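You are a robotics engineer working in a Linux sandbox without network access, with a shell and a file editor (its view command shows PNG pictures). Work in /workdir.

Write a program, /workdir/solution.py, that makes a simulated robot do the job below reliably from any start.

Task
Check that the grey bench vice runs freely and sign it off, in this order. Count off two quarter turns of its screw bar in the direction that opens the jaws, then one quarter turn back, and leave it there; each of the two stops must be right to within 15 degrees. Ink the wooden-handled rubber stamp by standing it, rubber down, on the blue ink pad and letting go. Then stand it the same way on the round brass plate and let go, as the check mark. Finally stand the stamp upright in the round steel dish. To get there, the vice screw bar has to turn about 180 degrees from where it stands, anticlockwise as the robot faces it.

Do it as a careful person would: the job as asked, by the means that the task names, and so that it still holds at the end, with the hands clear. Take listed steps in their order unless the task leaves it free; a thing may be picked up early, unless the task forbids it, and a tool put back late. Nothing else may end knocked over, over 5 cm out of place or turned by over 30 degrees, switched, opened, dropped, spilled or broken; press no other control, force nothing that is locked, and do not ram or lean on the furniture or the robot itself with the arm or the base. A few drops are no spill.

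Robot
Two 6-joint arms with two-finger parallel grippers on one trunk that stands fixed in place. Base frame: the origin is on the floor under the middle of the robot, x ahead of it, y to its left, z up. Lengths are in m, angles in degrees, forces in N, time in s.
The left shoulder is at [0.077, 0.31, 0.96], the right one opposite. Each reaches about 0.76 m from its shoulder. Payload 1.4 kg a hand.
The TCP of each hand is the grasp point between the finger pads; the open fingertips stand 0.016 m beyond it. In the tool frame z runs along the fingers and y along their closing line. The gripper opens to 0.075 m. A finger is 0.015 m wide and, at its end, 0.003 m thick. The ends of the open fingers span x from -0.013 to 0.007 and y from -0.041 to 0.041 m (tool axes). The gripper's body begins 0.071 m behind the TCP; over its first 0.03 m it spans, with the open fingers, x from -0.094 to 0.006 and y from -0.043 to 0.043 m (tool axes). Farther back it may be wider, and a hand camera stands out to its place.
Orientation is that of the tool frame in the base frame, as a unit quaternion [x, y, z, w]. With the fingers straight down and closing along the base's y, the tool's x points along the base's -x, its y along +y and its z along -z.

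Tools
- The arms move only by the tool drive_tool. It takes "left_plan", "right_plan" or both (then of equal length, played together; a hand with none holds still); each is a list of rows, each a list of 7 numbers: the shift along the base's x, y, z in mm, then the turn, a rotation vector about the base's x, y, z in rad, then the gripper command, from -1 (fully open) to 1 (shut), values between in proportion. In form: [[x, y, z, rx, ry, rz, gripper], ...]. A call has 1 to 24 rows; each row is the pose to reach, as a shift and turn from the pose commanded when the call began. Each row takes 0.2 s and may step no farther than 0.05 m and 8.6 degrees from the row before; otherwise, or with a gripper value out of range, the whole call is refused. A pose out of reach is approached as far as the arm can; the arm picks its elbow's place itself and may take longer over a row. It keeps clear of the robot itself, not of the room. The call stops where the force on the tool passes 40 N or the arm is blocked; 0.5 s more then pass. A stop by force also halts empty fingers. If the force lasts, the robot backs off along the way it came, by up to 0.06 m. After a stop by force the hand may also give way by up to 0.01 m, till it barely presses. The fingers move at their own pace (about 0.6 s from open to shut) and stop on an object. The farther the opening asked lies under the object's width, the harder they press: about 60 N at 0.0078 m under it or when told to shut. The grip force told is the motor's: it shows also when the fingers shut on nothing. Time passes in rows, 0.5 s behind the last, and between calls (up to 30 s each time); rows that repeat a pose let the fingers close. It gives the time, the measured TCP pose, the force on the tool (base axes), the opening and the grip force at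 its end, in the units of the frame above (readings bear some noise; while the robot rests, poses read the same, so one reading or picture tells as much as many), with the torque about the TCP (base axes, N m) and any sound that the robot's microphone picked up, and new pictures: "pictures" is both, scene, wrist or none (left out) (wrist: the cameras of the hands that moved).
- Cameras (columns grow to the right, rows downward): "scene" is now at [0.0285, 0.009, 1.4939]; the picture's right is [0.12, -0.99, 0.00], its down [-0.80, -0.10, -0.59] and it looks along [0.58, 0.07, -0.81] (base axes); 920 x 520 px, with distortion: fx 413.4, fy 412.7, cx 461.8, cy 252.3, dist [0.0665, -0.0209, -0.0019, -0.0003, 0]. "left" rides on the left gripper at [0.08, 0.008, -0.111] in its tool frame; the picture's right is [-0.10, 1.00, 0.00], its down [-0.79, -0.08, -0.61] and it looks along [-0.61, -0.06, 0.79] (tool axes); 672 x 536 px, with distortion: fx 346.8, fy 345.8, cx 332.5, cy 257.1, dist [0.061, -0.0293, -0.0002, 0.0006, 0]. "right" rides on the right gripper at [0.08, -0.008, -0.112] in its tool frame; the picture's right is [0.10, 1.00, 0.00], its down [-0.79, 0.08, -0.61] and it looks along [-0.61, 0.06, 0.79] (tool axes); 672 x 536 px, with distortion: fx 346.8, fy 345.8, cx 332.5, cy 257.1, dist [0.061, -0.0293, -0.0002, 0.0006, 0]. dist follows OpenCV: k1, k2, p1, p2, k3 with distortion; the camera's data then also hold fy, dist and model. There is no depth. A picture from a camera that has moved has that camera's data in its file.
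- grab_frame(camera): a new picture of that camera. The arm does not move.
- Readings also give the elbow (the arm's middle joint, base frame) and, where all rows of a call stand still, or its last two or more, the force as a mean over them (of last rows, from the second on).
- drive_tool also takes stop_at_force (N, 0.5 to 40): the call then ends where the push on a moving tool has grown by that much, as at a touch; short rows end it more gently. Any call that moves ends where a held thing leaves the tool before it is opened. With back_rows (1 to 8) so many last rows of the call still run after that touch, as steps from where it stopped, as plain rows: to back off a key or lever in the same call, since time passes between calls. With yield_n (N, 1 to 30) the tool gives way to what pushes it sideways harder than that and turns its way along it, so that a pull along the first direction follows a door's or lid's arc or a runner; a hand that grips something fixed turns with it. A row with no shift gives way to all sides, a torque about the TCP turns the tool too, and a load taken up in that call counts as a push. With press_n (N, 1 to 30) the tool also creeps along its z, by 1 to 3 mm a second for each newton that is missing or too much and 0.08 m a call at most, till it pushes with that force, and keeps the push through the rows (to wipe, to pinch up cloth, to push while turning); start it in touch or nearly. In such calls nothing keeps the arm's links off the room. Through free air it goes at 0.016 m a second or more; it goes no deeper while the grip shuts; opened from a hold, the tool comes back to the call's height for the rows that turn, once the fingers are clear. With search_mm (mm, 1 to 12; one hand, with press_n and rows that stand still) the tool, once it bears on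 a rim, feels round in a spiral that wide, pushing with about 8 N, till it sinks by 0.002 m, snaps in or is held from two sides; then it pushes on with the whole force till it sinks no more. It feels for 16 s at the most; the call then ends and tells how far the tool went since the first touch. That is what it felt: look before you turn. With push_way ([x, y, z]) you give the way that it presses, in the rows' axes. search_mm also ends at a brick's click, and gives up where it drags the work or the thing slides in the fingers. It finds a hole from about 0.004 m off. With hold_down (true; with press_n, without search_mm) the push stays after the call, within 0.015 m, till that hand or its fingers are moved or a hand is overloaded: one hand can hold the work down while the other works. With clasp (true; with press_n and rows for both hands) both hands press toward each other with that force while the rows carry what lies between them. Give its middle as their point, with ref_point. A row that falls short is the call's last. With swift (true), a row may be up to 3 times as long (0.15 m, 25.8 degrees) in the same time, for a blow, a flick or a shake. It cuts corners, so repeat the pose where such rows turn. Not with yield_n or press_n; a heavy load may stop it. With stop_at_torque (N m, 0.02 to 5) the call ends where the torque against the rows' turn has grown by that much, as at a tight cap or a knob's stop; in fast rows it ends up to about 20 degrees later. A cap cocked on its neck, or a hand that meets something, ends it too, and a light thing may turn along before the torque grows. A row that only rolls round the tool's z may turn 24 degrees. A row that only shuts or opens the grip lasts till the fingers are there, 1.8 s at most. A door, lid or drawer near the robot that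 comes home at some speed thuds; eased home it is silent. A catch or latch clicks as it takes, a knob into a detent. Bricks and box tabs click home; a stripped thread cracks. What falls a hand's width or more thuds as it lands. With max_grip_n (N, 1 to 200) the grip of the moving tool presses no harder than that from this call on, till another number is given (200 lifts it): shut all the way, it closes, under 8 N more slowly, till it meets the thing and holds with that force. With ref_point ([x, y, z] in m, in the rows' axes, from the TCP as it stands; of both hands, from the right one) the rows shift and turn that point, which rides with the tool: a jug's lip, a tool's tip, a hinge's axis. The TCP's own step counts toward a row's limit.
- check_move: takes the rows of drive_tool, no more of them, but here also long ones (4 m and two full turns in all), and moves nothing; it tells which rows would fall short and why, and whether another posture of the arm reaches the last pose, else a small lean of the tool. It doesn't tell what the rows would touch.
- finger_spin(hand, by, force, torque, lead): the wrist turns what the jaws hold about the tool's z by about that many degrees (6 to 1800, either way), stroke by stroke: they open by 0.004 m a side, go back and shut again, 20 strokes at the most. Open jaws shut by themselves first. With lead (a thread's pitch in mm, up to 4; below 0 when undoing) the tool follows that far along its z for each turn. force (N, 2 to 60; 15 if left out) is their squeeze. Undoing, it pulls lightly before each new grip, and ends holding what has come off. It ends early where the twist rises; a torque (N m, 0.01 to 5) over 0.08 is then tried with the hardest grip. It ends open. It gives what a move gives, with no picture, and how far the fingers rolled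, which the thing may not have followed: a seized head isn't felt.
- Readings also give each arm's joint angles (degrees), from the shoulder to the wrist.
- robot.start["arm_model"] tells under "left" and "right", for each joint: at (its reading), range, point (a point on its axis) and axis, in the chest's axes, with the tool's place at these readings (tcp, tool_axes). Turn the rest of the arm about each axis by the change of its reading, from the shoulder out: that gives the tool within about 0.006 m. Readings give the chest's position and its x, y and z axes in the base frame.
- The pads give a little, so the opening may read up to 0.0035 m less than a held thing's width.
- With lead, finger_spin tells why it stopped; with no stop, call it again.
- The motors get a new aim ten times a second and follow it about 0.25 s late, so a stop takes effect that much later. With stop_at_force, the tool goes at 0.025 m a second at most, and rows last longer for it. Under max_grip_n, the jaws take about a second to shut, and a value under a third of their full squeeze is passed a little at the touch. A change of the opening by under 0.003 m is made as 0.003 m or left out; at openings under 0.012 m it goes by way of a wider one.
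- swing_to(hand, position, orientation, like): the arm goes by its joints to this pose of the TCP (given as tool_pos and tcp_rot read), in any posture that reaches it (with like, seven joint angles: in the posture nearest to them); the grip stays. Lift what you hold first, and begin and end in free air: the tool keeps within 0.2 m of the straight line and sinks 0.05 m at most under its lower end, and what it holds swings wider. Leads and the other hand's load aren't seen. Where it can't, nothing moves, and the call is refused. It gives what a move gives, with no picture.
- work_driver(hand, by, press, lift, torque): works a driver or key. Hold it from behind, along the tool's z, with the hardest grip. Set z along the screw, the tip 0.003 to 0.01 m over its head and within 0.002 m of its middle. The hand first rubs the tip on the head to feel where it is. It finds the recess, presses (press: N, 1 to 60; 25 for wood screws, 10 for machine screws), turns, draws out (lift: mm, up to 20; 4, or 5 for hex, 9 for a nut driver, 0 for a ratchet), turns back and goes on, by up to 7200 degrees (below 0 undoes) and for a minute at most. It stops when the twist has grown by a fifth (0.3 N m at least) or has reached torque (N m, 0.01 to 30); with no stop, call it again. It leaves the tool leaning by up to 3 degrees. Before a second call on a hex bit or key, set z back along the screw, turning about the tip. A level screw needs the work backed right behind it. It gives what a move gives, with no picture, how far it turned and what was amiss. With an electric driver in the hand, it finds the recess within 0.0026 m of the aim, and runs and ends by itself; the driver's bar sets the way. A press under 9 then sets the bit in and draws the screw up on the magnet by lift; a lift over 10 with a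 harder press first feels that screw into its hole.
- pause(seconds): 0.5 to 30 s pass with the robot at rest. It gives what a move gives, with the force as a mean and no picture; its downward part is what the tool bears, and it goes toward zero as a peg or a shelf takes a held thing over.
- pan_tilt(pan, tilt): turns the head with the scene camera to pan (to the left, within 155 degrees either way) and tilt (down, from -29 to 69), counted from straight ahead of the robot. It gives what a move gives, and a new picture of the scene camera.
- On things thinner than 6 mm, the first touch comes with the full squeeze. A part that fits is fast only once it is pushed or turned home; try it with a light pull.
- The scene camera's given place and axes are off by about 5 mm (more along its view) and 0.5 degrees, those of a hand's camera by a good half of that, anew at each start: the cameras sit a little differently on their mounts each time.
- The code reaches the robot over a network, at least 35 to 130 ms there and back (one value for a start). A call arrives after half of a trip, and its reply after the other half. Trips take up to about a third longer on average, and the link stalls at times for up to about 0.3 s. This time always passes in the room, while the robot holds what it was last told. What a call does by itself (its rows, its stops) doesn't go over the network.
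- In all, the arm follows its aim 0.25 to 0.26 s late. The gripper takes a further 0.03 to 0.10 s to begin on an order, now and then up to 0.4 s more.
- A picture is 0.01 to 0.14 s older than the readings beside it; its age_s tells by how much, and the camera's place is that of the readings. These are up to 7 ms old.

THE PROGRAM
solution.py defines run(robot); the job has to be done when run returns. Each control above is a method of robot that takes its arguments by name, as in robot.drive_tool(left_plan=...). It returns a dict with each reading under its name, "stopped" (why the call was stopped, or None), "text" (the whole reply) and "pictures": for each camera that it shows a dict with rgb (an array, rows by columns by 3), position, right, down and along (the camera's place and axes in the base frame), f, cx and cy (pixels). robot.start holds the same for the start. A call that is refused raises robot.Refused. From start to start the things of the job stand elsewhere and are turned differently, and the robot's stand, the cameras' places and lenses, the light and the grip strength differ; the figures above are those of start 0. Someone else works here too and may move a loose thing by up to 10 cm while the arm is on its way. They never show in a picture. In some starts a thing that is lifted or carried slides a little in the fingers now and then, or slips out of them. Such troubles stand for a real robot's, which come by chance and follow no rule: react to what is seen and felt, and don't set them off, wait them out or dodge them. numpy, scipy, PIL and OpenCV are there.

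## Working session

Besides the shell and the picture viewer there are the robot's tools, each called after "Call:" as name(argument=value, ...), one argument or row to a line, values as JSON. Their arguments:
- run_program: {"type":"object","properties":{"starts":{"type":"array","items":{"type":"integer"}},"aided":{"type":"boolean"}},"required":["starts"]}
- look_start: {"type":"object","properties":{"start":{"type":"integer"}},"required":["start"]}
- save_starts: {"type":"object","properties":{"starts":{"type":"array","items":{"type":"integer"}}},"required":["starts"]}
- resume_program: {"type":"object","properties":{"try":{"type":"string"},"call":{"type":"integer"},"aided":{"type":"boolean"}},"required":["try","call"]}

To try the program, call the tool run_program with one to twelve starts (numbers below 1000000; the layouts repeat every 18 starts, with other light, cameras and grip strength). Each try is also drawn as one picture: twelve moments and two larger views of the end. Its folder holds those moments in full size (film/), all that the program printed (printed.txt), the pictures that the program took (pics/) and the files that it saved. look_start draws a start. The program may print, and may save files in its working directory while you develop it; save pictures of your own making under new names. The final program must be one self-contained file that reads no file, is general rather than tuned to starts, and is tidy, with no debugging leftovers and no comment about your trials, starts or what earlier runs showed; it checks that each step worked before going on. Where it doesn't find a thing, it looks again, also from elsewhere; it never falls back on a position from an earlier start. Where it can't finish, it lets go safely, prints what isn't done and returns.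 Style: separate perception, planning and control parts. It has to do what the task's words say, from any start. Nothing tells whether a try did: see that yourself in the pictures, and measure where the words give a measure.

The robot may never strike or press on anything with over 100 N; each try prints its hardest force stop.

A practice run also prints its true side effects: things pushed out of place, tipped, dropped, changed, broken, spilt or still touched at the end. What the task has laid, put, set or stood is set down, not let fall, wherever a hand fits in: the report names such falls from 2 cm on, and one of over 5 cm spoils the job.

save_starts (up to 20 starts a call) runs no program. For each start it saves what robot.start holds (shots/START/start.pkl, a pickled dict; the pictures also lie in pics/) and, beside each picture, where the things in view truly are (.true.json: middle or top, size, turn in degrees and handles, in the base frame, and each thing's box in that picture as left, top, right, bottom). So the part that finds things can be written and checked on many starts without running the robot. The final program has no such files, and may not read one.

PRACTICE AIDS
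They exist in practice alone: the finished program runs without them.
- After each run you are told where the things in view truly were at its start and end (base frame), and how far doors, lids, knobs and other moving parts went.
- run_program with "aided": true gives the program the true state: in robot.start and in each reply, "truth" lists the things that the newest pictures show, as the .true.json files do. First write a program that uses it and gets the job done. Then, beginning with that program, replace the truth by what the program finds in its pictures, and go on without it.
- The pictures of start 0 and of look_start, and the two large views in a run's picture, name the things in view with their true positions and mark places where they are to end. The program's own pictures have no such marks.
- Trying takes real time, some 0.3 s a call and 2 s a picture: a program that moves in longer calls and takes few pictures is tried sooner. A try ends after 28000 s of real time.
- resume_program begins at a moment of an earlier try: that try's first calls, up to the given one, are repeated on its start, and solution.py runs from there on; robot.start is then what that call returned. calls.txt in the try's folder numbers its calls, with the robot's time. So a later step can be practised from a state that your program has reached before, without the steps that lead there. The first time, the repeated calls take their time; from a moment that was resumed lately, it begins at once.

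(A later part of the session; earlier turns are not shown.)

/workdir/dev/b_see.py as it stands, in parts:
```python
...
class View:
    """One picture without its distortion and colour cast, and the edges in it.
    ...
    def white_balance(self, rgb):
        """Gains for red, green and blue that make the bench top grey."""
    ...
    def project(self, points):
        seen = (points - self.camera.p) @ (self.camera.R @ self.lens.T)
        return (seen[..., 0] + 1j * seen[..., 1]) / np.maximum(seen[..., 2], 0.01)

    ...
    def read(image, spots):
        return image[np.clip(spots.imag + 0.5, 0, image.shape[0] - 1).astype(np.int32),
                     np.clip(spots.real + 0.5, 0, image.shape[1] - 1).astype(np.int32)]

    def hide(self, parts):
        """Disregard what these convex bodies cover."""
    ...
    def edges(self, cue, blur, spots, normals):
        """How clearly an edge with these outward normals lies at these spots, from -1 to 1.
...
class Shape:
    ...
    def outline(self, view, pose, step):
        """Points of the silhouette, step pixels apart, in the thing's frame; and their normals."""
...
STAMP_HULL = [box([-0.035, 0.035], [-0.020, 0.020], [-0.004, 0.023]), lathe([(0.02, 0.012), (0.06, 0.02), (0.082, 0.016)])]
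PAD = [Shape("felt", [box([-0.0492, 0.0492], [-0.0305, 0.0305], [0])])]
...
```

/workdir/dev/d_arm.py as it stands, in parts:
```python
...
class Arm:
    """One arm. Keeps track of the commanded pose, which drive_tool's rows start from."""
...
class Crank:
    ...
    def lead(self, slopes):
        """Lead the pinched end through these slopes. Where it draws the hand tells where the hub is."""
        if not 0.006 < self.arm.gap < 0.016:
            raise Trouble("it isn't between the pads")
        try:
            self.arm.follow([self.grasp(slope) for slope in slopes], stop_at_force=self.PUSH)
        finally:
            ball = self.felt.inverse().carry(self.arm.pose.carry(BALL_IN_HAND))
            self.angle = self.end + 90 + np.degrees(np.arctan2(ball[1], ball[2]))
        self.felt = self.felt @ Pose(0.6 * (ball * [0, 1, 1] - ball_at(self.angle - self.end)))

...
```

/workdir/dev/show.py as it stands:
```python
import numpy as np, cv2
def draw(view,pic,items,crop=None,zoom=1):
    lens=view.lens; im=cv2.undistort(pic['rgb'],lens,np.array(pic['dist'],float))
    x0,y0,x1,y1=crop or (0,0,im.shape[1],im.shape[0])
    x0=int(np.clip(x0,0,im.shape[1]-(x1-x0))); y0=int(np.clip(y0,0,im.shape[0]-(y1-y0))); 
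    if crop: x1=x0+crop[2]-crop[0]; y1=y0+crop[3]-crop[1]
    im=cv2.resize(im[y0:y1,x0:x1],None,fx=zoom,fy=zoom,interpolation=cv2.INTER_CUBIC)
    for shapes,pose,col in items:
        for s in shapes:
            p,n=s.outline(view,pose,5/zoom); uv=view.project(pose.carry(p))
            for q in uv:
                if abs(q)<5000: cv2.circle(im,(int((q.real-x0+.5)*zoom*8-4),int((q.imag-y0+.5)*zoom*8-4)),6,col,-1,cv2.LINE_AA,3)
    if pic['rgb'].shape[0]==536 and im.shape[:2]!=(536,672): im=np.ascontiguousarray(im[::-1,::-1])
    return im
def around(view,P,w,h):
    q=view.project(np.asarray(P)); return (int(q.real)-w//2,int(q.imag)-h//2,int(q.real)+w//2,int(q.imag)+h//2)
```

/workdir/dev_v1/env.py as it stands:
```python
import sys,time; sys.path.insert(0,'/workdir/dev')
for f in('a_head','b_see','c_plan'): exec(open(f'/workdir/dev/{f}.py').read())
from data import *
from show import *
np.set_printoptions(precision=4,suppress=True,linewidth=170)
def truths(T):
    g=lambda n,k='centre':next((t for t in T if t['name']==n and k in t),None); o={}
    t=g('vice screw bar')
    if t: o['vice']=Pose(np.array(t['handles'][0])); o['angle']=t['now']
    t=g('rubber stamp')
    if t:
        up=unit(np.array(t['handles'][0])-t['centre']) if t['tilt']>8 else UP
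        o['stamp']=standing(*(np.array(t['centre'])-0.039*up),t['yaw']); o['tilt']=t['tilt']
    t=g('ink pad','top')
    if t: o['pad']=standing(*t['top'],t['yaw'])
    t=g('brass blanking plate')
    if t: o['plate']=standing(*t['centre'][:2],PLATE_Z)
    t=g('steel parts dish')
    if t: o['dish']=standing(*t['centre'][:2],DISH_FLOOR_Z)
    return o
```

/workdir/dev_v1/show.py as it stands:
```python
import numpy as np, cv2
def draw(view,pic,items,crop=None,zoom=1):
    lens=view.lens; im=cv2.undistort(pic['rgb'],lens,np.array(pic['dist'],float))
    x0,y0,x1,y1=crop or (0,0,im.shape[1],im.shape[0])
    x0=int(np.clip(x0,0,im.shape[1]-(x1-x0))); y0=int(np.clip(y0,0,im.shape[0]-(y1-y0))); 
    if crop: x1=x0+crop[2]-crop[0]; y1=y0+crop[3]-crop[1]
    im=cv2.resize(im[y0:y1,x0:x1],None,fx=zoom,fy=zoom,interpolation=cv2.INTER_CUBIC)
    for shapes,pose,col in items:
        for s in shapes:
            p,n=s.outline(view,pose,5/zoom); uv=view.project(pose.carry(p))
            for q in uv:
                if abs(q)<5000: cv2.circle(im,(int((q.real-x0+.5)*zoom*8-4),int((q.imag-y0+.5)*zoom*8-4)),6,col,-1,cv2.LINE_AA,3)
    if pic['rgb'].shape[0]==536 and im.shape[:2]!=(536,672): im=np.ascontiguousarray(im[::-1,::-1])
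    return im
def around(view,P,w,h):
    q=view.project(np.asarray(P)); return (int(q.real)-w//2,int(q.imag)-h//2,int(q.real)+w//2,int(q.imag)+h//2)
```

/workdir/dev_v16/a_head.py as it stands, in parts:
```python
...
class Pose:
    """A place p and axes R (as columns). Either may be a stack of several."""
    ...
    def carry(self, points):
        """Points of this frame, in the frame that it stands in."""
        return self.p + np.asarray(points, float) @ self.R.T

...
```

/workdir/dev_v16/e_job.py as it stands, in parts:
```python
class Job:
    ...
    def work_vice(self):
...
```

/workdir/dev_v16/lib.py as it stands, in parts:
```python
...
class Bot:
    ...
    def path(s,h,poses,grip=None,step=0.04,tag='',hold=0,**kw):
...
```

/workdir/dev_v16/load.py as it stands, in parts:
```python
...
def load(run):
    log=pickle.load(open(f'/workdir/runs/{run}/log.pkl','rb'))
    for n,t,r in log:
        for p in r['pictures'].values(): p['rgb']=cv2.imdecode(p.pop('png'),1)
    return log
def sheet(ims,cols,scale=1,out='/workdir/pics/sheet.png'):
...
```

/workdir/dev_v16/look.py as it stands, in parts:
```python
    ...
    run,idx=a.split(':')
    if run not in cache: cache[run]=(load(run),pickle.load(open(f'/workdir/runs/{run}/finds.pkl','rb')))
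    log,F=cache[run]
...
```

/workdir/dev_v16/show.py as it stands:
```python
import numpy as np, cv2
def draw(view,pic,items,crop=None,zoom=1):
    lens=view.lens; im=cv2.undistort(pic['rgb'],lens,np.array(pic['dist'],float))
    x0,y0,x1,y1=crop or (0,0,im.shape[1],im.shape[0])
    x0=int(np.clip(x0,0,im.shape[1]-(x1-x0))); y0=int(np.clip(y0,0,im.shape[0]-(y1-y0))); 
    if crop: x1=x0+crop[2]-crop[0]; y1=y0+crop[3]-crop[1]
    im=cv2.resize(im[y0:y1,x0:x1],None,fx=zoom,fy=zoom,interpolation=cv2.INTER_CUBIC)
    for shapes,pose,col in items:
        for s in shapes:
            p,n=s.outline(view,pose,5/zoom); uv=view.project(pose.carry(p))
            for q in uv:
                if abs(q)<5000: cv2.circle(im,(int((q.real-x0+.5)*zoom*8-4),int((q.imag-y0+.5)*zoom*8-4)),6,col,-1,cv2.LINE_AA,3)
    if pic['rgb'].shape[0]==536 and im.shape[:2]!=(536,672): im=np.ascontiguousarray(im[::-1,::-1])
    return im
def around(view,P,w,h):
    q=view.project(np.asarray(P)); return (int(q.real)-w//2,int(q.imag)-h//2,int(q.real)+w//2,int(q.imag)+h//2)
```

View /workdir/pics/sheet.png

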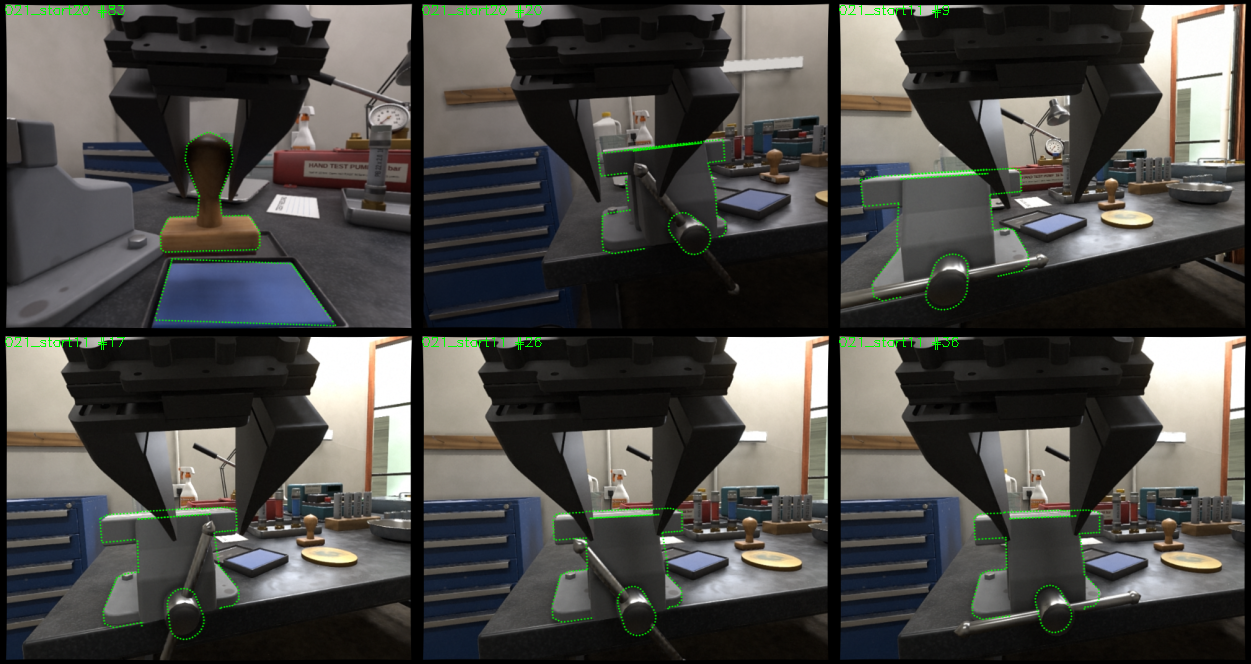

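```bash
cd /workdir && grep set_down runs/021_start11/trace.txt | cut -c1-150; cat > dev/t50.py <<'E'
exec(open('/workdir/dev/env.py').read())
log=load('021_start20'); p=log[83][2]['pictures']['right']; v=View(p)
rgb=cv2.GaussianBlur(cv2.undistort(p['rgb'],v.lens,np.array(p['dist'],float)).astype(np.float32),(0,0),.7)
g=v.white_balance(rgb); c=np.minimum((rgb+10)*g,265); t=(c[...,0]-c[...,1]+1j*(c[...,1]-c[...,2]))/(np.minimum(rgb.mean(-1),80)+10)
print(g,[(rgb[y,x].round(),abs(t[y,x]).round(2),np.degrees(np.angle(t[y,x])).round(),v.cues['felt'][y,x].round(2)) for x,y in((300,50),(380,60),(220,40))])
print(np.round(View(log[66][2]['pictures']['scene']).white_balance(log[66][2]['pictures']['scene']['rgb'].astype(float)),3))
for d in sorted(glob.glob('/workdir/runs/01[67]*')+glob.glob('/workdir/runs/021*')):
    log=pickle.load(open(d+'/log.pkl','rb')); o=os.path.basename(d)[9:]+':'
    for i,(n,t,r) in enumerate(log):
        if 'stroke' not in t: continue
        h='left'; P=lambda r:Pose(np.array(r[h+'_tool_pos']),Rotation.from_quat(r[h+'_tcp_rot']).as_matrix())
        f=lambda x:','.join(str(int(round(1000*a))) for a in x)
        if t.endswith('set_fingers') and r[h+'_finger_gap']<.02: o+=f" close[{f(P(r).R.T@(P(r).p-P(log[i-1][2]).p))}]F{r['left_grip_force']:.0f}"
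        if t.endswith('lead'): o+=f" ({f(P(r).R.T@(P(r).p-r['aim']))})" if r.get('aim') else ' LOST'
    print(o[:170])
E
python3 dev/t50.py
```

```text
#62 t150.2 set_down.sight.look  | stamp 0.61 d[1,1,-4] r[4,3,-1] | pad 0.88 d[5,5,4] r[3,2,-5] | miss[0,0,-4]
#69 t157.3 set_down.sight.look  | stamp 0.61 d[0,1,-1] r[1,0,0] | pad 0.88 d[1,-1,-2] r[1,0,0] | miss[2,1,2]
#90 t193.9 set_down.sight.look  | stamp 0.55 d[5,-5,0] r[0,0,-1] | stamp 0.55 d[0,0,0] r[0,0,-1] | plate 0.86 d[8,2,0] r[3,2,0]
#93 t198.0 set_down.sight.look  | stamp 0.55 d[0,-1,0] r[0,0,0] | plate 0.84 d[-2,0,-2] r[2,-1,0] | miss[3,1,3]
#115 t234.9 set_down.sight.look  | stamp 0.41 d[3,-3,-1] r[1,-2,0] | dish 0.78 d[14,-4,4] r[3,-1,0]
#119 t239.9 set_down.sight.look  | stamp 0.48 d[1,0,0] r[0,-1,0] | dish 0.80 d[-1,-2,-1] r[1,-2,0] | miss[3,0,3]
[1.013  1.0348 1.    ] [(array([ 59.,  73., 118.], dtype=float32), np.float64(0.5), np.float64(-111.0), np.float64(1.0)), (array([48., 60., 95.], dtype=float32), np.float64(0.46), np.float64(-113.0), np.float64(1.0)), (array([ 82., 102., 159.], dtype=float32), np.float64(0.64), np.float64(-112.0), np.float64(1.0))]
[1.    1.04  1.024]
120: close[2,-4,1]F18 (0,-10,1) (-3,4,-1) close[0,4,1]F18 (5,4,3) (5,4,3)
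122: close[0,-1,0]F19 (-2,-10,-1) (-3,2,-1) close[1,2,1]F17 (2,6,3) (2,6,3)
128: close[0,-6,2]F24 (-4,-5,2) (-14,-2,2) close[0,-1,0]F22 (9,0,5)
131: close[0,-4,0]F24 (3,-5,1) (4,0,-3) (4,0,-2) close[1,6,0]F20 (7,39,15) close[-1,1,2]F17 (3,5,2) (3,5,2)
202: close[0,2,1]F22 (-2,-6,-1) (1,-1,-2) (1,0,-2) close[1,-3,0]F25 (0,7,2) (1,7,2)
203: close[0,2,0]F19 (-3,-6,1) (2,-7,-3) (3,-7,-3) close[1,6,1]F21 (0,5,3) (0,5,3)
204: close[-1,2,1]F17 (0,-6,1) (4,-3,-2) (3,-2,-2) close[-1,-1,0]F21 (-4,5,2) (-4,5,1)
205: close[1,1,1]F21 (1,-6,2) (3,2,-2) close[-1,1,1]F23 (-4,6,0) (-4,6,0)
300: close[-1,2,0]F24 (-1,-9,-4) (10,-7,-5) (10,-5,-4) close[1,-6,0]F24 (-10,4,2) (-10,5,2)
301: close[2,-9,1]F20 (4,-3,5) (-9,7,0) close[1,7,0]F24 (12,2,3) (12,1,3)
302: close[-1,0,1]F20 (3,-8,0) (6,2,-2) close[0,2,0]F20 (-2,6,2) (-2,6,2)
303: close[1,-3,1]F18 (0,-4,1) (-4,-3,-1) (-3,-2,-1) close[0,1,1]F20 (2,1,5)
304: close[0,-3,1]F21 (-1,-8,1) (-1,-4,-1) (-1,-4,-2) close[1,-2,0]F19 (2,3,1) (3,4,1)
305: close[-1,-3,0]F17 (1,-6,2) (-4,5,-1) close[0,4,1]F20 (3,5,2) (4,4,2)
306: close[1,-5,0]F23 (-4,-9,-2) (-11,3,1) close[0,0,0]F30 (7,2,5) (7,2,4)
307: close[2,-7,2]F22 (7,-3,4) (-3,6,-1) close[-1,9,1]F23 (3,3,6) (3,3,6)
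308: close[2,-9,1]F21 (3,-5,4) (-7,0,0) close[0,4,0]F33 LOST
309: close[1,0,2]F17 (6,0,3) (4,7,-2) close[-1,6,1]F21 (5,8,7) (5,8,6)
310: close[0,-1,1]F27 (-4,-5,1) (-9,5,0) close[0,6,1]F31 LOST close[1,3,2]F17 (4,7,2) (4,7,2)
311: close[0,0,1]F19 (0,-7,0) (5,-2,-3) (4,-1,-2) close[1,1,0]F17 (-2,7,1) (-2,7,1)
1: close[0,-6,1]F27 (4,-1,3) (-5,7,-1) close[0,6,1]F24 (6,4,6) (3,4,3)
10: close[0,1,1]F23 (-2,-7,1) (-1,3,-1) close[-1,3,1]F23 (2,6,2) (1,6,1)
11: close[-1,9,1]F17 LOST close[1,1,2]F19 LOST close[-1,-8,1]F19 (5,-6,-2) (3,-5,-2) close[0,-3,1]F17 (-17,10,1) LOST
13: close[2,-8,2]F21 (6,-3,5) (-3,-1,-2) (-2,-2,-3) close[0,2,1]F20 (3,-1,4)
15: close[0,-3,1]F18 (-2,-5,-1) (-4,-2,-1) (-3,-1,-1) close[1,-1,1]F18 (1,2,4)
16: close[-2,2,0]F20 (-2,-11,1) (4,-7,-2) (4,-6,-2) close[-1,-3,1]F20 (-2,5,-2) (-1,5,-1)
18: close[0,-2,0]F18 (-5,-7,0) (-5,-2,-1) close[0,-1,0]F21 (1,0,4)
20: close[3,-7,0]F30 (-2,-5,2) LOST close[0,2,0]F30 (-8,4,2) close[0,1,0]F29 (4,1,6)
3: close[0,3,1]F24 (7,0,5) (9,-1,-4) (5,-1,-4) close[0,2,0]F20 (3,10,3) (2,11,1) (2,11,0)
38: close[0,-5,1]F24 (-3,-5,2) (-12,-4,0) (-6,-4,0) close[-1,-1,0]F22 (3,-4,5)
56: close[1,-3,0]F20 (-5,-4,1) (-10,-1,-1) close[-2,-2,1]F23 (8,1,4)
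6: close[-1,2,0]F19 (3,-8,0) (8,1,-2) close[0,0,0]F20 (-2,6,0) (-2,6,1)
```

```bash
cd /workdir && cat > dev/t51.py <<'E'
exec(open('/workdir/dev/env.py').read())
ims=[]
for run,i in (('021_start20',83),('015_start111',51),('016_start203',71)):
    log=load(run); p=next(iter(log[i][2]['pictures'].values())); v=View(p); F=[f for f in pickle.load(open(f'/workdir/runs/{run}/finds.pkl','rb')) if f[0]==i]
    st=[f for f in F if f[1]=='stamp'][-1]; pd=F[-1]; v.hide([Pose(st[4],st[5]).carry(q) for q in STAMP_HULL])
    im=(255*np.dstack([~v.valid*.4,0*v.valid,v.cues['felt']])).astype(np.uint8); P=Pose(pd[4],pd[5])
    pts,n=PAD[0].outline(v,P,5); s=v.project(P.carry(pts)); e=v.edges('felt',.6,s[:,None]+np.linspace(-1.6,1.6,9)*n[:,None],n[:,None]).max(1)
    for q,x in zip(s,e): cv2.circle(im,(int(q.real),int(q.imag)),2,(255,255,255) if x>.5 else (255,160,0),-1)
    ims+=[(run,cv2.undistort(p['rgb'],v.lens,np.array(p['dist'],float))[:200,130:550][::-1,::-1]),('',im[:200,130:550][::-1,::-1])]
sheet(ims,2,1.4)
E
python3 dev/t51.py
```

```text
(no output)
```

View /workdir/pics/sheet.png

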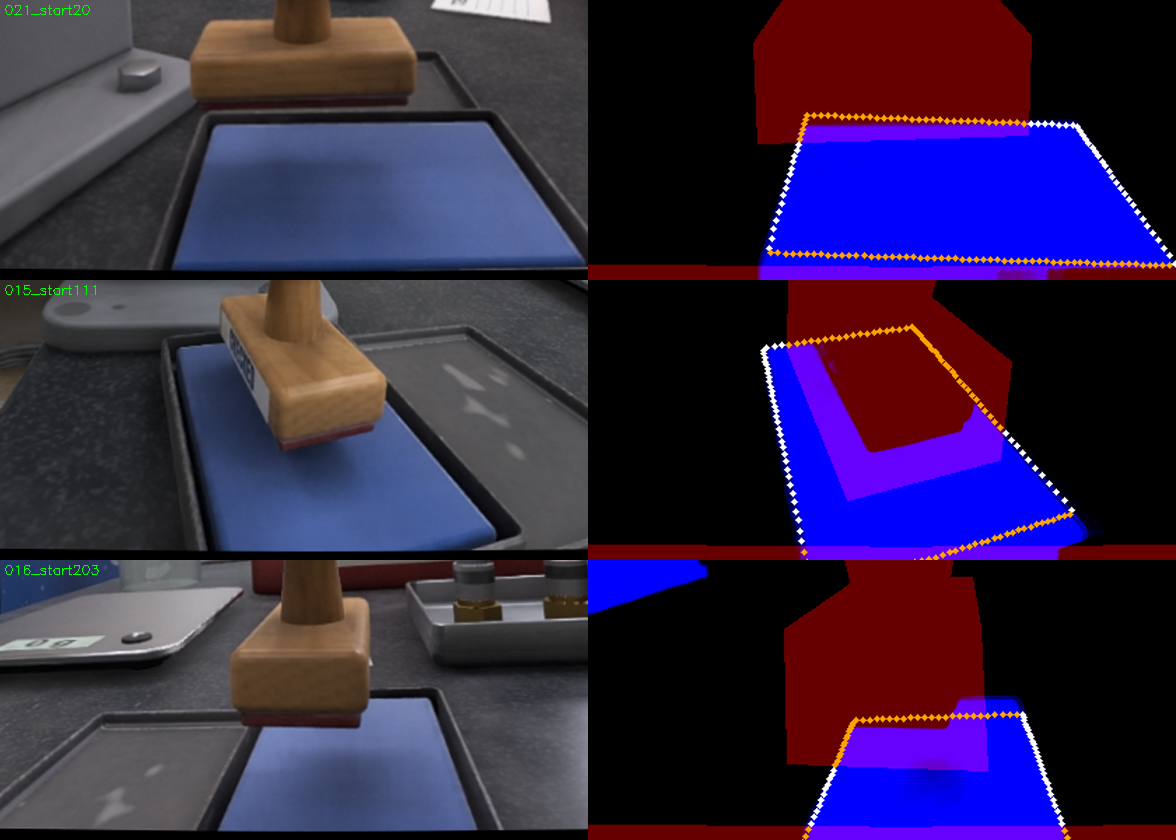

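```bash
cd /workdir && cat > build.sh <<'E'
#!/bin/sh
# build.sh [dev [extra.py]]
cd /workdir && cat dev/a_head.py dev/b_see.py dev/c_plan.py dev/d_arm.py dev/e_job.py > solution.py
[ "$1" = dev ] && cat dev/rec.py $2 >> solution.py
python3 -c "import runpy; runpy.run_path('solution.py')" && wc -l solution.py
E
cat > dev/x_rod.py <<'E'

BAR_BALL = 0.061
BALL_IN_HAND = np.array([0.0, 0.0, 0.001])
EXTRA = True
def real_run(robot):
    Job(robot).work_vice()
E
sed -i 's/if not 0.006 < self.arm.gap < 0.016:/if not 0.004 < self.arm.gap < 0.016:/' dev/d_arm.py; ./build.sh dev dev/x_rod.py
cat > dev/t52.py <<'E'
exec(open('/workdir/dev/env.py').read())
for d in sorted(sum((glob.glob(f'/workdir/runs/{a}*') for a in sys.argv[1:]),[])):
    log=pickle.load(open(d+'/log.pkl','rb')); o=os.path.basename(d)[9:]+':'
    for i,(n,t,r) in enumerate(log):
        if 'stroke' not in t: continue
        h='left'; P=lambda r:Pose(np.array(r[h+'_tool_pos']),Rotation.from_quat(r[h+'_tcp_rot']).as_matrix())
        f=lambda x:','.join(str(int(round(1000*a))) for a in x); b=next((x['now'] for x in r.get('truth') or [] if x['name']=='vice screw bar'),'')
        if t.endswith('set_fingers') and r[h+'_finger_gap']<.02: o+=f" | close[{f(P(r).R.T@(P(r).p-P(log[i-1][2]).p))}]g{1000*r['left_finger_gap']:.0f}"
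        if t.endswith('lead'): o+=(f" ({f(P(r).R.T@(P(r).p-r['aim']))})" if r.get('aim') else ' STOP')+f"F{np.linalg.norm(r['left_contact_force']):.0f}g{1000*r['left_finger_gap']:.0f}@{b}"
    print(o[:260])
E
```

```text
1198 solution.py
```

Call:
run_program(
  starts=[11,20,300,308,310],
  aided=true,
)

```text
start 11: the program ran to its end; ended at 127 s after 48 calls; force stops 0; side effects: none; picture: runs/022_start11/film.png
truly, at the start (base frame, m): vice screw bar middle [0.325, 0.21, 0.896], turned to 0.0 degrees (shut 0.0, open 200.0); rubber stamp middle [0.589, -0.136, 0.889], turned 90.0 degrees; ink pad top [0.512, 0.047, 0.864], turned -65.0 degrees; brass blanking plate middle [0.499, -0.105, 0.854], turned 180.0 degrees; steel parts dish middle [0.554, -0.384, 0.871], turned 174.0 degrees; vice jaw middle [0.4, 0.21, 0.92], slid to 0.0 (shut 0.0, open 0.08); pipe stub middle [0.715, -0.34, 0.913], turned -90.0 degrees; pipe stub middle [0.715, -0.38, 0.913], turned -105.0 degrees; pipe stand middle [0.715, -0.4, 0.867], turned -90.0 degrees; pipe stub middle [0.715, -0.42, 0.913], turned -120.0 degrees; pipe stub middle [0.715, -0.46, 0.913], turned -135.0 degrees; blue test piece middle [0.75, -0.21, 0.921], turned -50.0 degrees; ink pad middle [0.545, 0.062, 0.858], turned -65.0 degrees; steel tray middle [0.75, -0.15, 0.862], turned -92.0 degrees; red test piece middle [0.75, -0.15, 0.921], turned -70.0 degrees; stop end middle [0.713, -0.553, 0.873], turned -90.0 degrees
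truly, at the end (base frame, m): vice screw bar middle [0.323, 0.21, 0.896], turned to 95.5 degrees (shut 0.0, open 200.0); rubber stamp middle [0.589, -0.136, 0.889], turned 90.0 degrees; ink pad top [0.512, 0.047, 0.864], turned -65.0 degrees; brass blanking plate middle [0.499, -0.105, 0.854], turned 180.0 degrees; steel parts dish middle [0.554, -0.384, 0.871], turned 174.0 degrees; vice jaw middle [0.398, 0.21, 0.92], slid to 0.0016 (shut 0.0, open 0.08)
truly, parts that move: vice screw bar turns from 0 (shut) to 200 (open) degrees: 0 at the start, 0 to 188.9 on the way, 95.5 at the end; vice jaw slides from 0 (shut) to 80 (open) mm: 0 at the start, 0 to 3.1 on the way, 1.6 at the end; kitchen scale tare button slides from 0 (shut) to 2 (open) mm: -0 at the start, -0 to -0 on the way, -0 at the end
Taking the screw bar anew: stopped in row 18 (left hand): the held thing left the tool; the commanded pose is now the measured one.
Taking the screw bar anew: stopped in row 19 (left hand): the held thing left the tool; the commanded pose is now the measured one.

start 20: the program ran to its end; ended at 103 s after 37 calls; force stops 0; side effects: none; picture: runs/022_start20/film.png
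truly, at the start (base frame, m): vice screw bar middle [0.375, 0.21, 0.896], turned to -0.0 degrees (shut 0.0, open 200.0); rubber stamp middle [0.654, -0.11, 0.889], turned 178.0 degrees; ink pad top [0.524, 0.037, 0.864], turned -63.0 degrees; brass blanking plate middle [0.482, -0.108, 0.854], turned 167.0 degrees; steel parts dish middle [0.591, -0.286, 0.871], turned 77.0 degrees; vice jaw middle [0.45, 0.21, 0.92], slid to -0.0 (shut 0.0, open 0.08); pipe stub middle [0.765, -0.34, 0.913], turned -90.0 degrees; pipe stub middle [0.765, -0.38, 0.913], turned -105.0 degrees; ink pad middle [0.556, 0.054, 0.858], turned -63.0 degrees; pipe stand middle [0.765, -0.4, 0.867], turned -90.0 degrees; pipe stub middle [0.765, -0.42, 0.913], turned -120.0 degrees; pipe stub middle [0.765, -0.46, 0.913], turned -135.0 degrees; blue test piece middle [0.8, -0.21, 0.921], turned -50.0 degrees; steel tray middle [0.8, -0.15, 0.862], turned -92.0 degrees; red test piece middle [0.8, -0.15, 0.921], turned -70.0 degrees; stop end middle [0.763, -0.553, 0.873], turned -90.0 degrees
truly, at the end (base frame, m): vice screw bar middle [0.373, 0.21, 0.896], turned to 88.9 degrees (shut 0.0, open 200.0); rubber stamp middle [0.654, -0.11, 0.889], turned 178.0 degrees; ink pad top [0.524, 0.037, 0.864], turned -63.0 degrees; brass blanking plate middle [0.482, -0.108, 0.854], turned 167.0 degrees; steel parts dish middle [0.591, -0.286, 0.871], turned 77.0 degrees; vice jaw middle [0.448, 0.21, 0.92], slid to 0.0015 (shut 0.0, open 0.08)
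truly, parts that move: vice screw bar turns from 0 (shut) to 200 (open) degrees: -0 at the start, -0 to 176.7 on the way, 88.9 at the end; vice jaw slides from 0 (shut) to 80 (open) mm: -0 at the start, -0 to 2.9 on the way, 1.5 at the end; kitchen scale tare button slides from 0 (shut) to 2 (open) mm: -0 at the start, -0 to -0 on the way, -0 at the end
Taking the screw bar anew: stopped in row 18 (left hand): the held thing left the tool; the commanded pose is now the measured one.

start 300: the program ran to its end; ended at 106 s after 41 calls; force stops 0; side effects: none; picture: runs/022_start300/film.png
truly, at the start (base frame, m): vice screw bar middle [0.325, 0.21, 0.896], turned to 0.0 degrees (shut 0.0, open 200.0); rubber stamp middle [0.618, -0.155, 0.889], turned 4.0 degrees; ink pad top [0.588, 0.064, 0.864], turned 132.0 degrees; brass blanking plate middle [0.496, -0.129, 0.854], turned 4.0 degrees; steel parts dish middle [0.477, -0.32, 0.871], turned 122.0 degrees; vice jaw middle [0.4, 0.21, 0.92], slid to 0.0 (shut 0.0, open 0.08); ink pad middle [0.561, 0.04, 0.858], turned 132.0 degrees; pipe stub middle [0.715, -0.34, 0.913], turned -90.0 degrees; pipe stub middle [0.715, -0.38, 0.913], turned -105.0 degrees; pipe stand middle [0.715, -0.4, 0.867], turned -90.0 degrees; pipe stub middle [0.715, -0.42, 0.913], turned -120.0 degrees; kitchen scale tare button middle [0.704, 0.125, 0.869], slid to -0.0 (shut 0.0, open 0.002); pipe stub middle [0.715, -0.46, 0.913], turned -135.0 degrees
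truly, at the end (base frame, m): vice screw bar middle [0.323, 0.21, 0.896], turned to 93.2 degrees (shut 0.0, open 200.0); rubber stamp middle [0.618, -0.155, 0.889], turned 4.0 degrees; ink pad top [0.588, 0.064, 0.864], turned 132.0 degrees; brass blanking plate middle [0.496, -0.129, 0.854], turned 4.0 degrees; steel parts dish middle [0.477, -0.32, 0.871], turned 122.0 degrees; vice jaw middle [0.398, 0.21, 0.92], slid to 0.0016 (shut 0.0, open 0.08)
truly, parts that move: vice screw bar turns from 0 (shut) to 200 (open) degrees: 0 at the start, 0 to 178.4 on the way, 93.2 at the end; vice jaw slides from 0 (shut) to 80 (open) mm: 0 at the start, 0 to 3 on the way, 1.6 at the end; kitchen scale tare button slides from 0 (shut) to 2 (open) mm: -0 at the start, -0 to -0 on the way, -0 at the end
Taking the screw bar anew: stopped in row 20 (left hand): the held thing left the tool; the commanded pose is now the measured one.

start 308: the program ran to its end; ended at 80 s after 28 calls; force stops 0; side effects: none; picture: runs/022_start308/film.png
truly, at the start (base frame, m): vice screw bar middle [0.375, 0.21, 0.896], turned to 0.0 degrees (shut 0.0, open 200.0); rubber stamp middle [0.654, -0.11, 0.889], turned 178.0 degrees; ink pad top [0.524, 0.037, 0.864], turned -63.0 degrees; brass blanking plate middle [0.482, -0.108, 0.854], turned 167.0 degrees; steel parts dish middle [0.591, -0.286, 0.871], turned 77.0 degrees; vice jaw middle [0.45, 0.21, 0.92], slid to -0.0 (shut 0.0, open 0.08); pipe stub middle [0.765, -0.34, 0.913], turned -90.0 degrees; pipe stub middle [0.765, -0.38, 0.913], turned -105.0 degrees; ink pad middle [0.556, 0.054, 0.858], turned -63.0 degrees; pipe stand middle [0.765, -0.4, 0.867], turned -90.0 degrees; pipe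 stub middle [0.765, -0.42, 0.913], turned -120.0 degrees; pipe stub middle [0.765, -0.46, 0.913], turned -135.0 degrees; blue test piece middle [0.8, -0.21, 0.921], turned -50.0 degrees; steel tray middle [0.8, -0.15, 0.862], turned -92.0 degrees; red test piece middle [0.8, -0.15, 0.921], turned -70.0 degrees; stop end middle [0.763, -0.553, 0.873], turned -90.0 degrees
truly, at the end (base frame, m): vice screw bar middle [0.373, 0.21, 0.896], turned to 88.3 degrees (shut 0.0, open 200.0); rubber stamp middle [0.654, -0.11, 0.889], turned 178.0 degrees; ink pad top [0.524, 0.037, 0.864], turned -63.0 degrees; brass blanking plate middle [0.482, -0.108, 0.854], turned 167.0 degrees; steel parts dish middle [0.591, -0.286, 0.871], turned 77.0 degrees; vice jaw middle [0.448, 0.21, 0.92], slid to 0.0015 (shut 0.0, open 0.08)
truly, parts that move: vice screw bar turns from 0 (shut) to 200 (open) degrees: 0 at the start, 0 to 175.9 on the way, 88.3 at the end; vice jaw slides from 0 (shut) to 80 (open) mm: -0 at the start, -0 to 2.9 on the way, 1.5 at the end; kitchen scale tare button slides from 0 (shut) to 2 (open) mm: -0 at the start, -0 to -0 on the way, -0 at the end

start 310: the program ran to its end; ended at 85 s after 31 calls; force stops 0; side effects: none; picture: runs/022_start310/film.png
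truly, at the start (base frame, m): vice screw bar middle [0.375, 0.21, 0.896], turned to 0.0 degrees (shut 0.0, open 200.0); rubber stamp middle [0.656, -0.2, 0.889], turned -32.0 degrees; ink pad top [0.536, -0.006, 0.864], turned -47.0 degrees; brass blanking plate middle [0.532, -0.138, 0.854], turned -91.0 degrees; steel parts dish middle [0.612, -0.404, 0.871], turned -167.0 degrees; vice jaw middle [0.45, 0.21, 0.92], slid to 0.0 (shut 0.0, open 0.08); ink pad middle [0.563, 0.019, 0.858], turned -47.0 degrees; pipe stub middle [0.765, -0.34, 0.913], turned -90.0 degrees; pipe stub middle [0.765, -0.38, 0.913], turned -105.0 degrees; pipe stand middle [0.765, -0.4, 0.867], turned -90.0 degrees; pipe stub middle [0.765, -0.42, 0.913], turned -120.0 degrees; pipe stub middle [0.765, -0.46, 0.913], turned -135.0 degrees; blue test piece middle [0.8, -0.21, 0.921], turned -50.0 degrees; steel tray middle [0.8, -0.15, 0.862], turned -92.0 degrees; red test piece middle [0.8, -0.15, 0.921], turned -70.0 degrees; stop end middle [0.763, -0.553, 0.873], turned -90.0 degrees
truly, at the end (base frame, m): vice screw bar middle [0.373, 0.21, 0.896], turned to 89.8 degrees (shut 0.0, open 200.0); rubber stamp middle [0.656, -0.2, 0.889], turned -32.0 degrees; ink pad top [0.536, -0.006, 0.864], turned -47.0 degrees; brass blanking plate middle [0.532, -0.138, 0.854], turned -91.0 degrees; steel parts dish middle [0.612, -0.404, 0.871], turned -167.0 degrees; vice jaw middle [0.448, 0.21, 0.92], slid to 0.0015 (shut 0.0, open 0.08)
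truly, parts that move: vice screw bar turns from 0 (shut) to 200 (open) degrees: 0 at the start, 0 to 180.7 on the way, 89.8 at the end; vice jaw slides from 0 (shut) to 80 (open) mm: 0 at the start, 0 to 3 on the way, 1.5 at the end; kitchen scale tare button slides from 0 (shut) to 2 (open) mm: -0 at the start, -0 to -0 on the way, -0 at the end
```

```bash
cd /workdir && r=$(ls runs | tail -1 | cut -c1-3); python3 dev/t52.py $r; grep -h STOP runs/$r*/trace.txt | cut -c1-150
```

```text
11: | close[1,6,1]g10 STOPF2g0@64.8 | close[2,0,2]g12 (12,-5,2)F9g12@123.3 (14,-6,-3)F5g10@178.7 (7,-3,-2)F3g10@188.8 | close[0,-3,0]g12 STOPF2g0@104.7 | close[2,0,1]g11 (0,4,1)F6g11@98.3 (0,4,1)F3g11@95.5
20: | close[1,-6,1]g12 (3,-3,-3)F3g11@87.5 (-10,-2,1)F7g10@176.6 | close[0,2,0]g10 STOPF1g12@102.6 | close[0,0,0]g11 (0,-2,0)F2g11@89.0
300: | close[0,1,2]g11 STOPF2g0@84.6 | close[0,-4,1]g11 (4,-13,-1)F2g11@171.0 (1,-14,0)F4g12@177.2 (2,-14,0)F4g12@178.3 | close[0,-6,-1]g12 (-11,1,1)F3g11@93.3
308: | close[2,-10,2]g12 (7,-4,-3)F5g11@85.3 (-10,-6,0)F6g10@173.6 (-5,-6,0)F4g10@175.9 | close[0,2,1]g11 (3,-6,3)F4g10@88.3
310: | close[0,0,0]g12 (1,0,-7)F8g11@88.5 (-5,7,-1)F5g12@180.6 | close[0,8,0]g10 (5,3,1)F8g10@92.7 (3,3,0)F3g10@89.9
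  STOP 13 turn_to.stroke.lead stopped in row 18 (left hand): the held thing left the tool; the commanded pose is now the measured one
  STOP 32 turn_to.stroke.lead stopped in row 19 (left hand): the held thing left the tool; the commanded pose is now the measured one
  STOP 23 turn_to.stroke.lead stopped in row 18 (left hand): the held thing left the tool; the commanded pose is now the measured one
  STOP 12 turn_to.stroke.lead stopped in row 20 (left hand): the held thing left the tool; the commanded pose is now the measured one
```

```bash
cd /workdir && cat > dev/t53.py <<'E'
exec(open('/workdir/dev/env.py').read())
ims=[]
for run in sys.argv[1:]:
    for i,(n,t,r) in enumerate(load(run)):
        if 'stroke' in t and r['pictures']:
            b=next((x['now'] for x in r.get('truth') or [] if x['name']=='vice screw bar'),'')
            im=r['pictures']['left']['rgb'][110:370,200:460][::-1,::-1]; im=(255*(im/255)**.6).astype(np.uint8)
            ims.append((f"{run[9:]}#{i} @{b} g{1000*r['left_finger_gap']:.0f}",im))
sheet(ims[:15],5,1)
E
python3 dev/t53.py 022_start11 022_start310
```

```text
(no output)
```

View /workdir/pics/sheet.png

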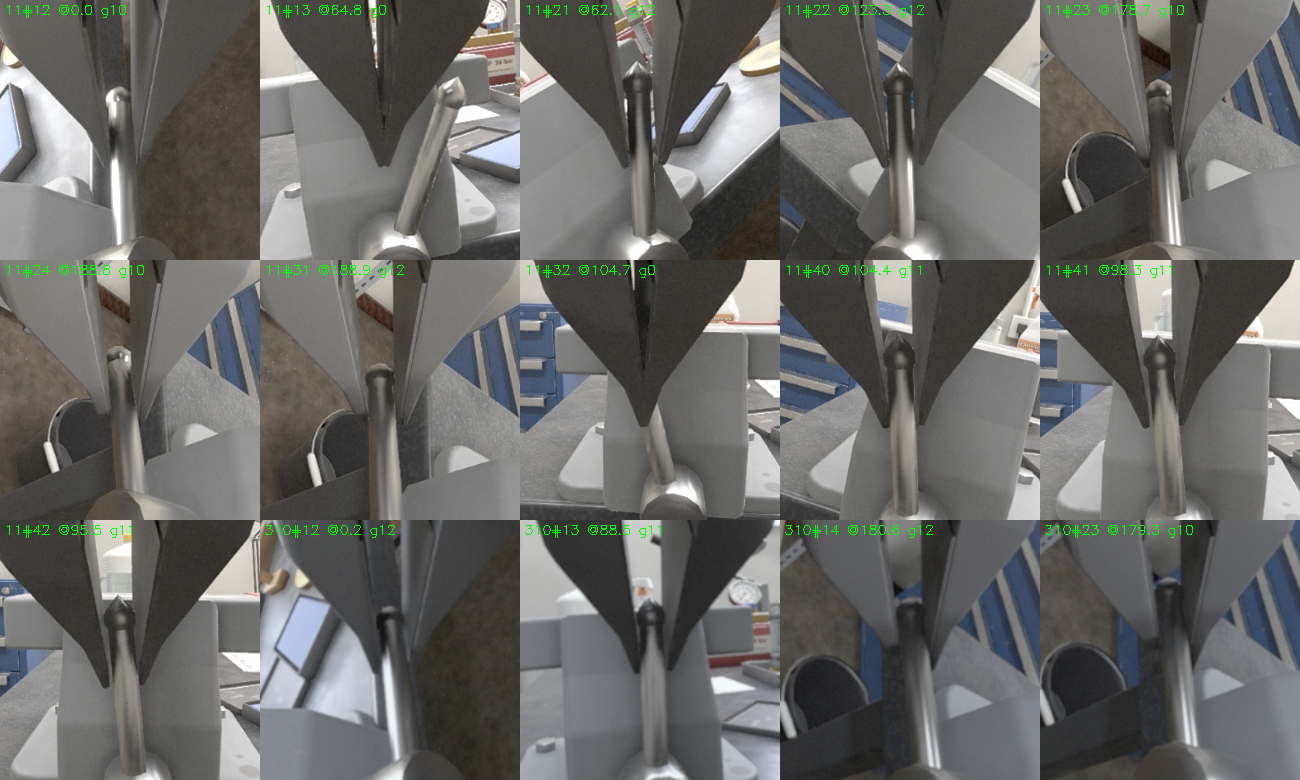

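```bash
cd /workdir && cat > dev/x_cage.py <<'E'

BAR_BALL = 0.072
BALL_IN_HAND = np.array([-0.002, 0.0, -0.001])
EXTRA = True
_sf = Arm.set_fingers
Arm.set_fingers = lambda s, opening, **k: _sf(s, 0.0145 if opening == 0 else opening, **k)
def real_run(robot):
    Job(robot).work_vice()
E
./build.sh dev dev/x_cage.py
```

```text
1200 solution.py
```

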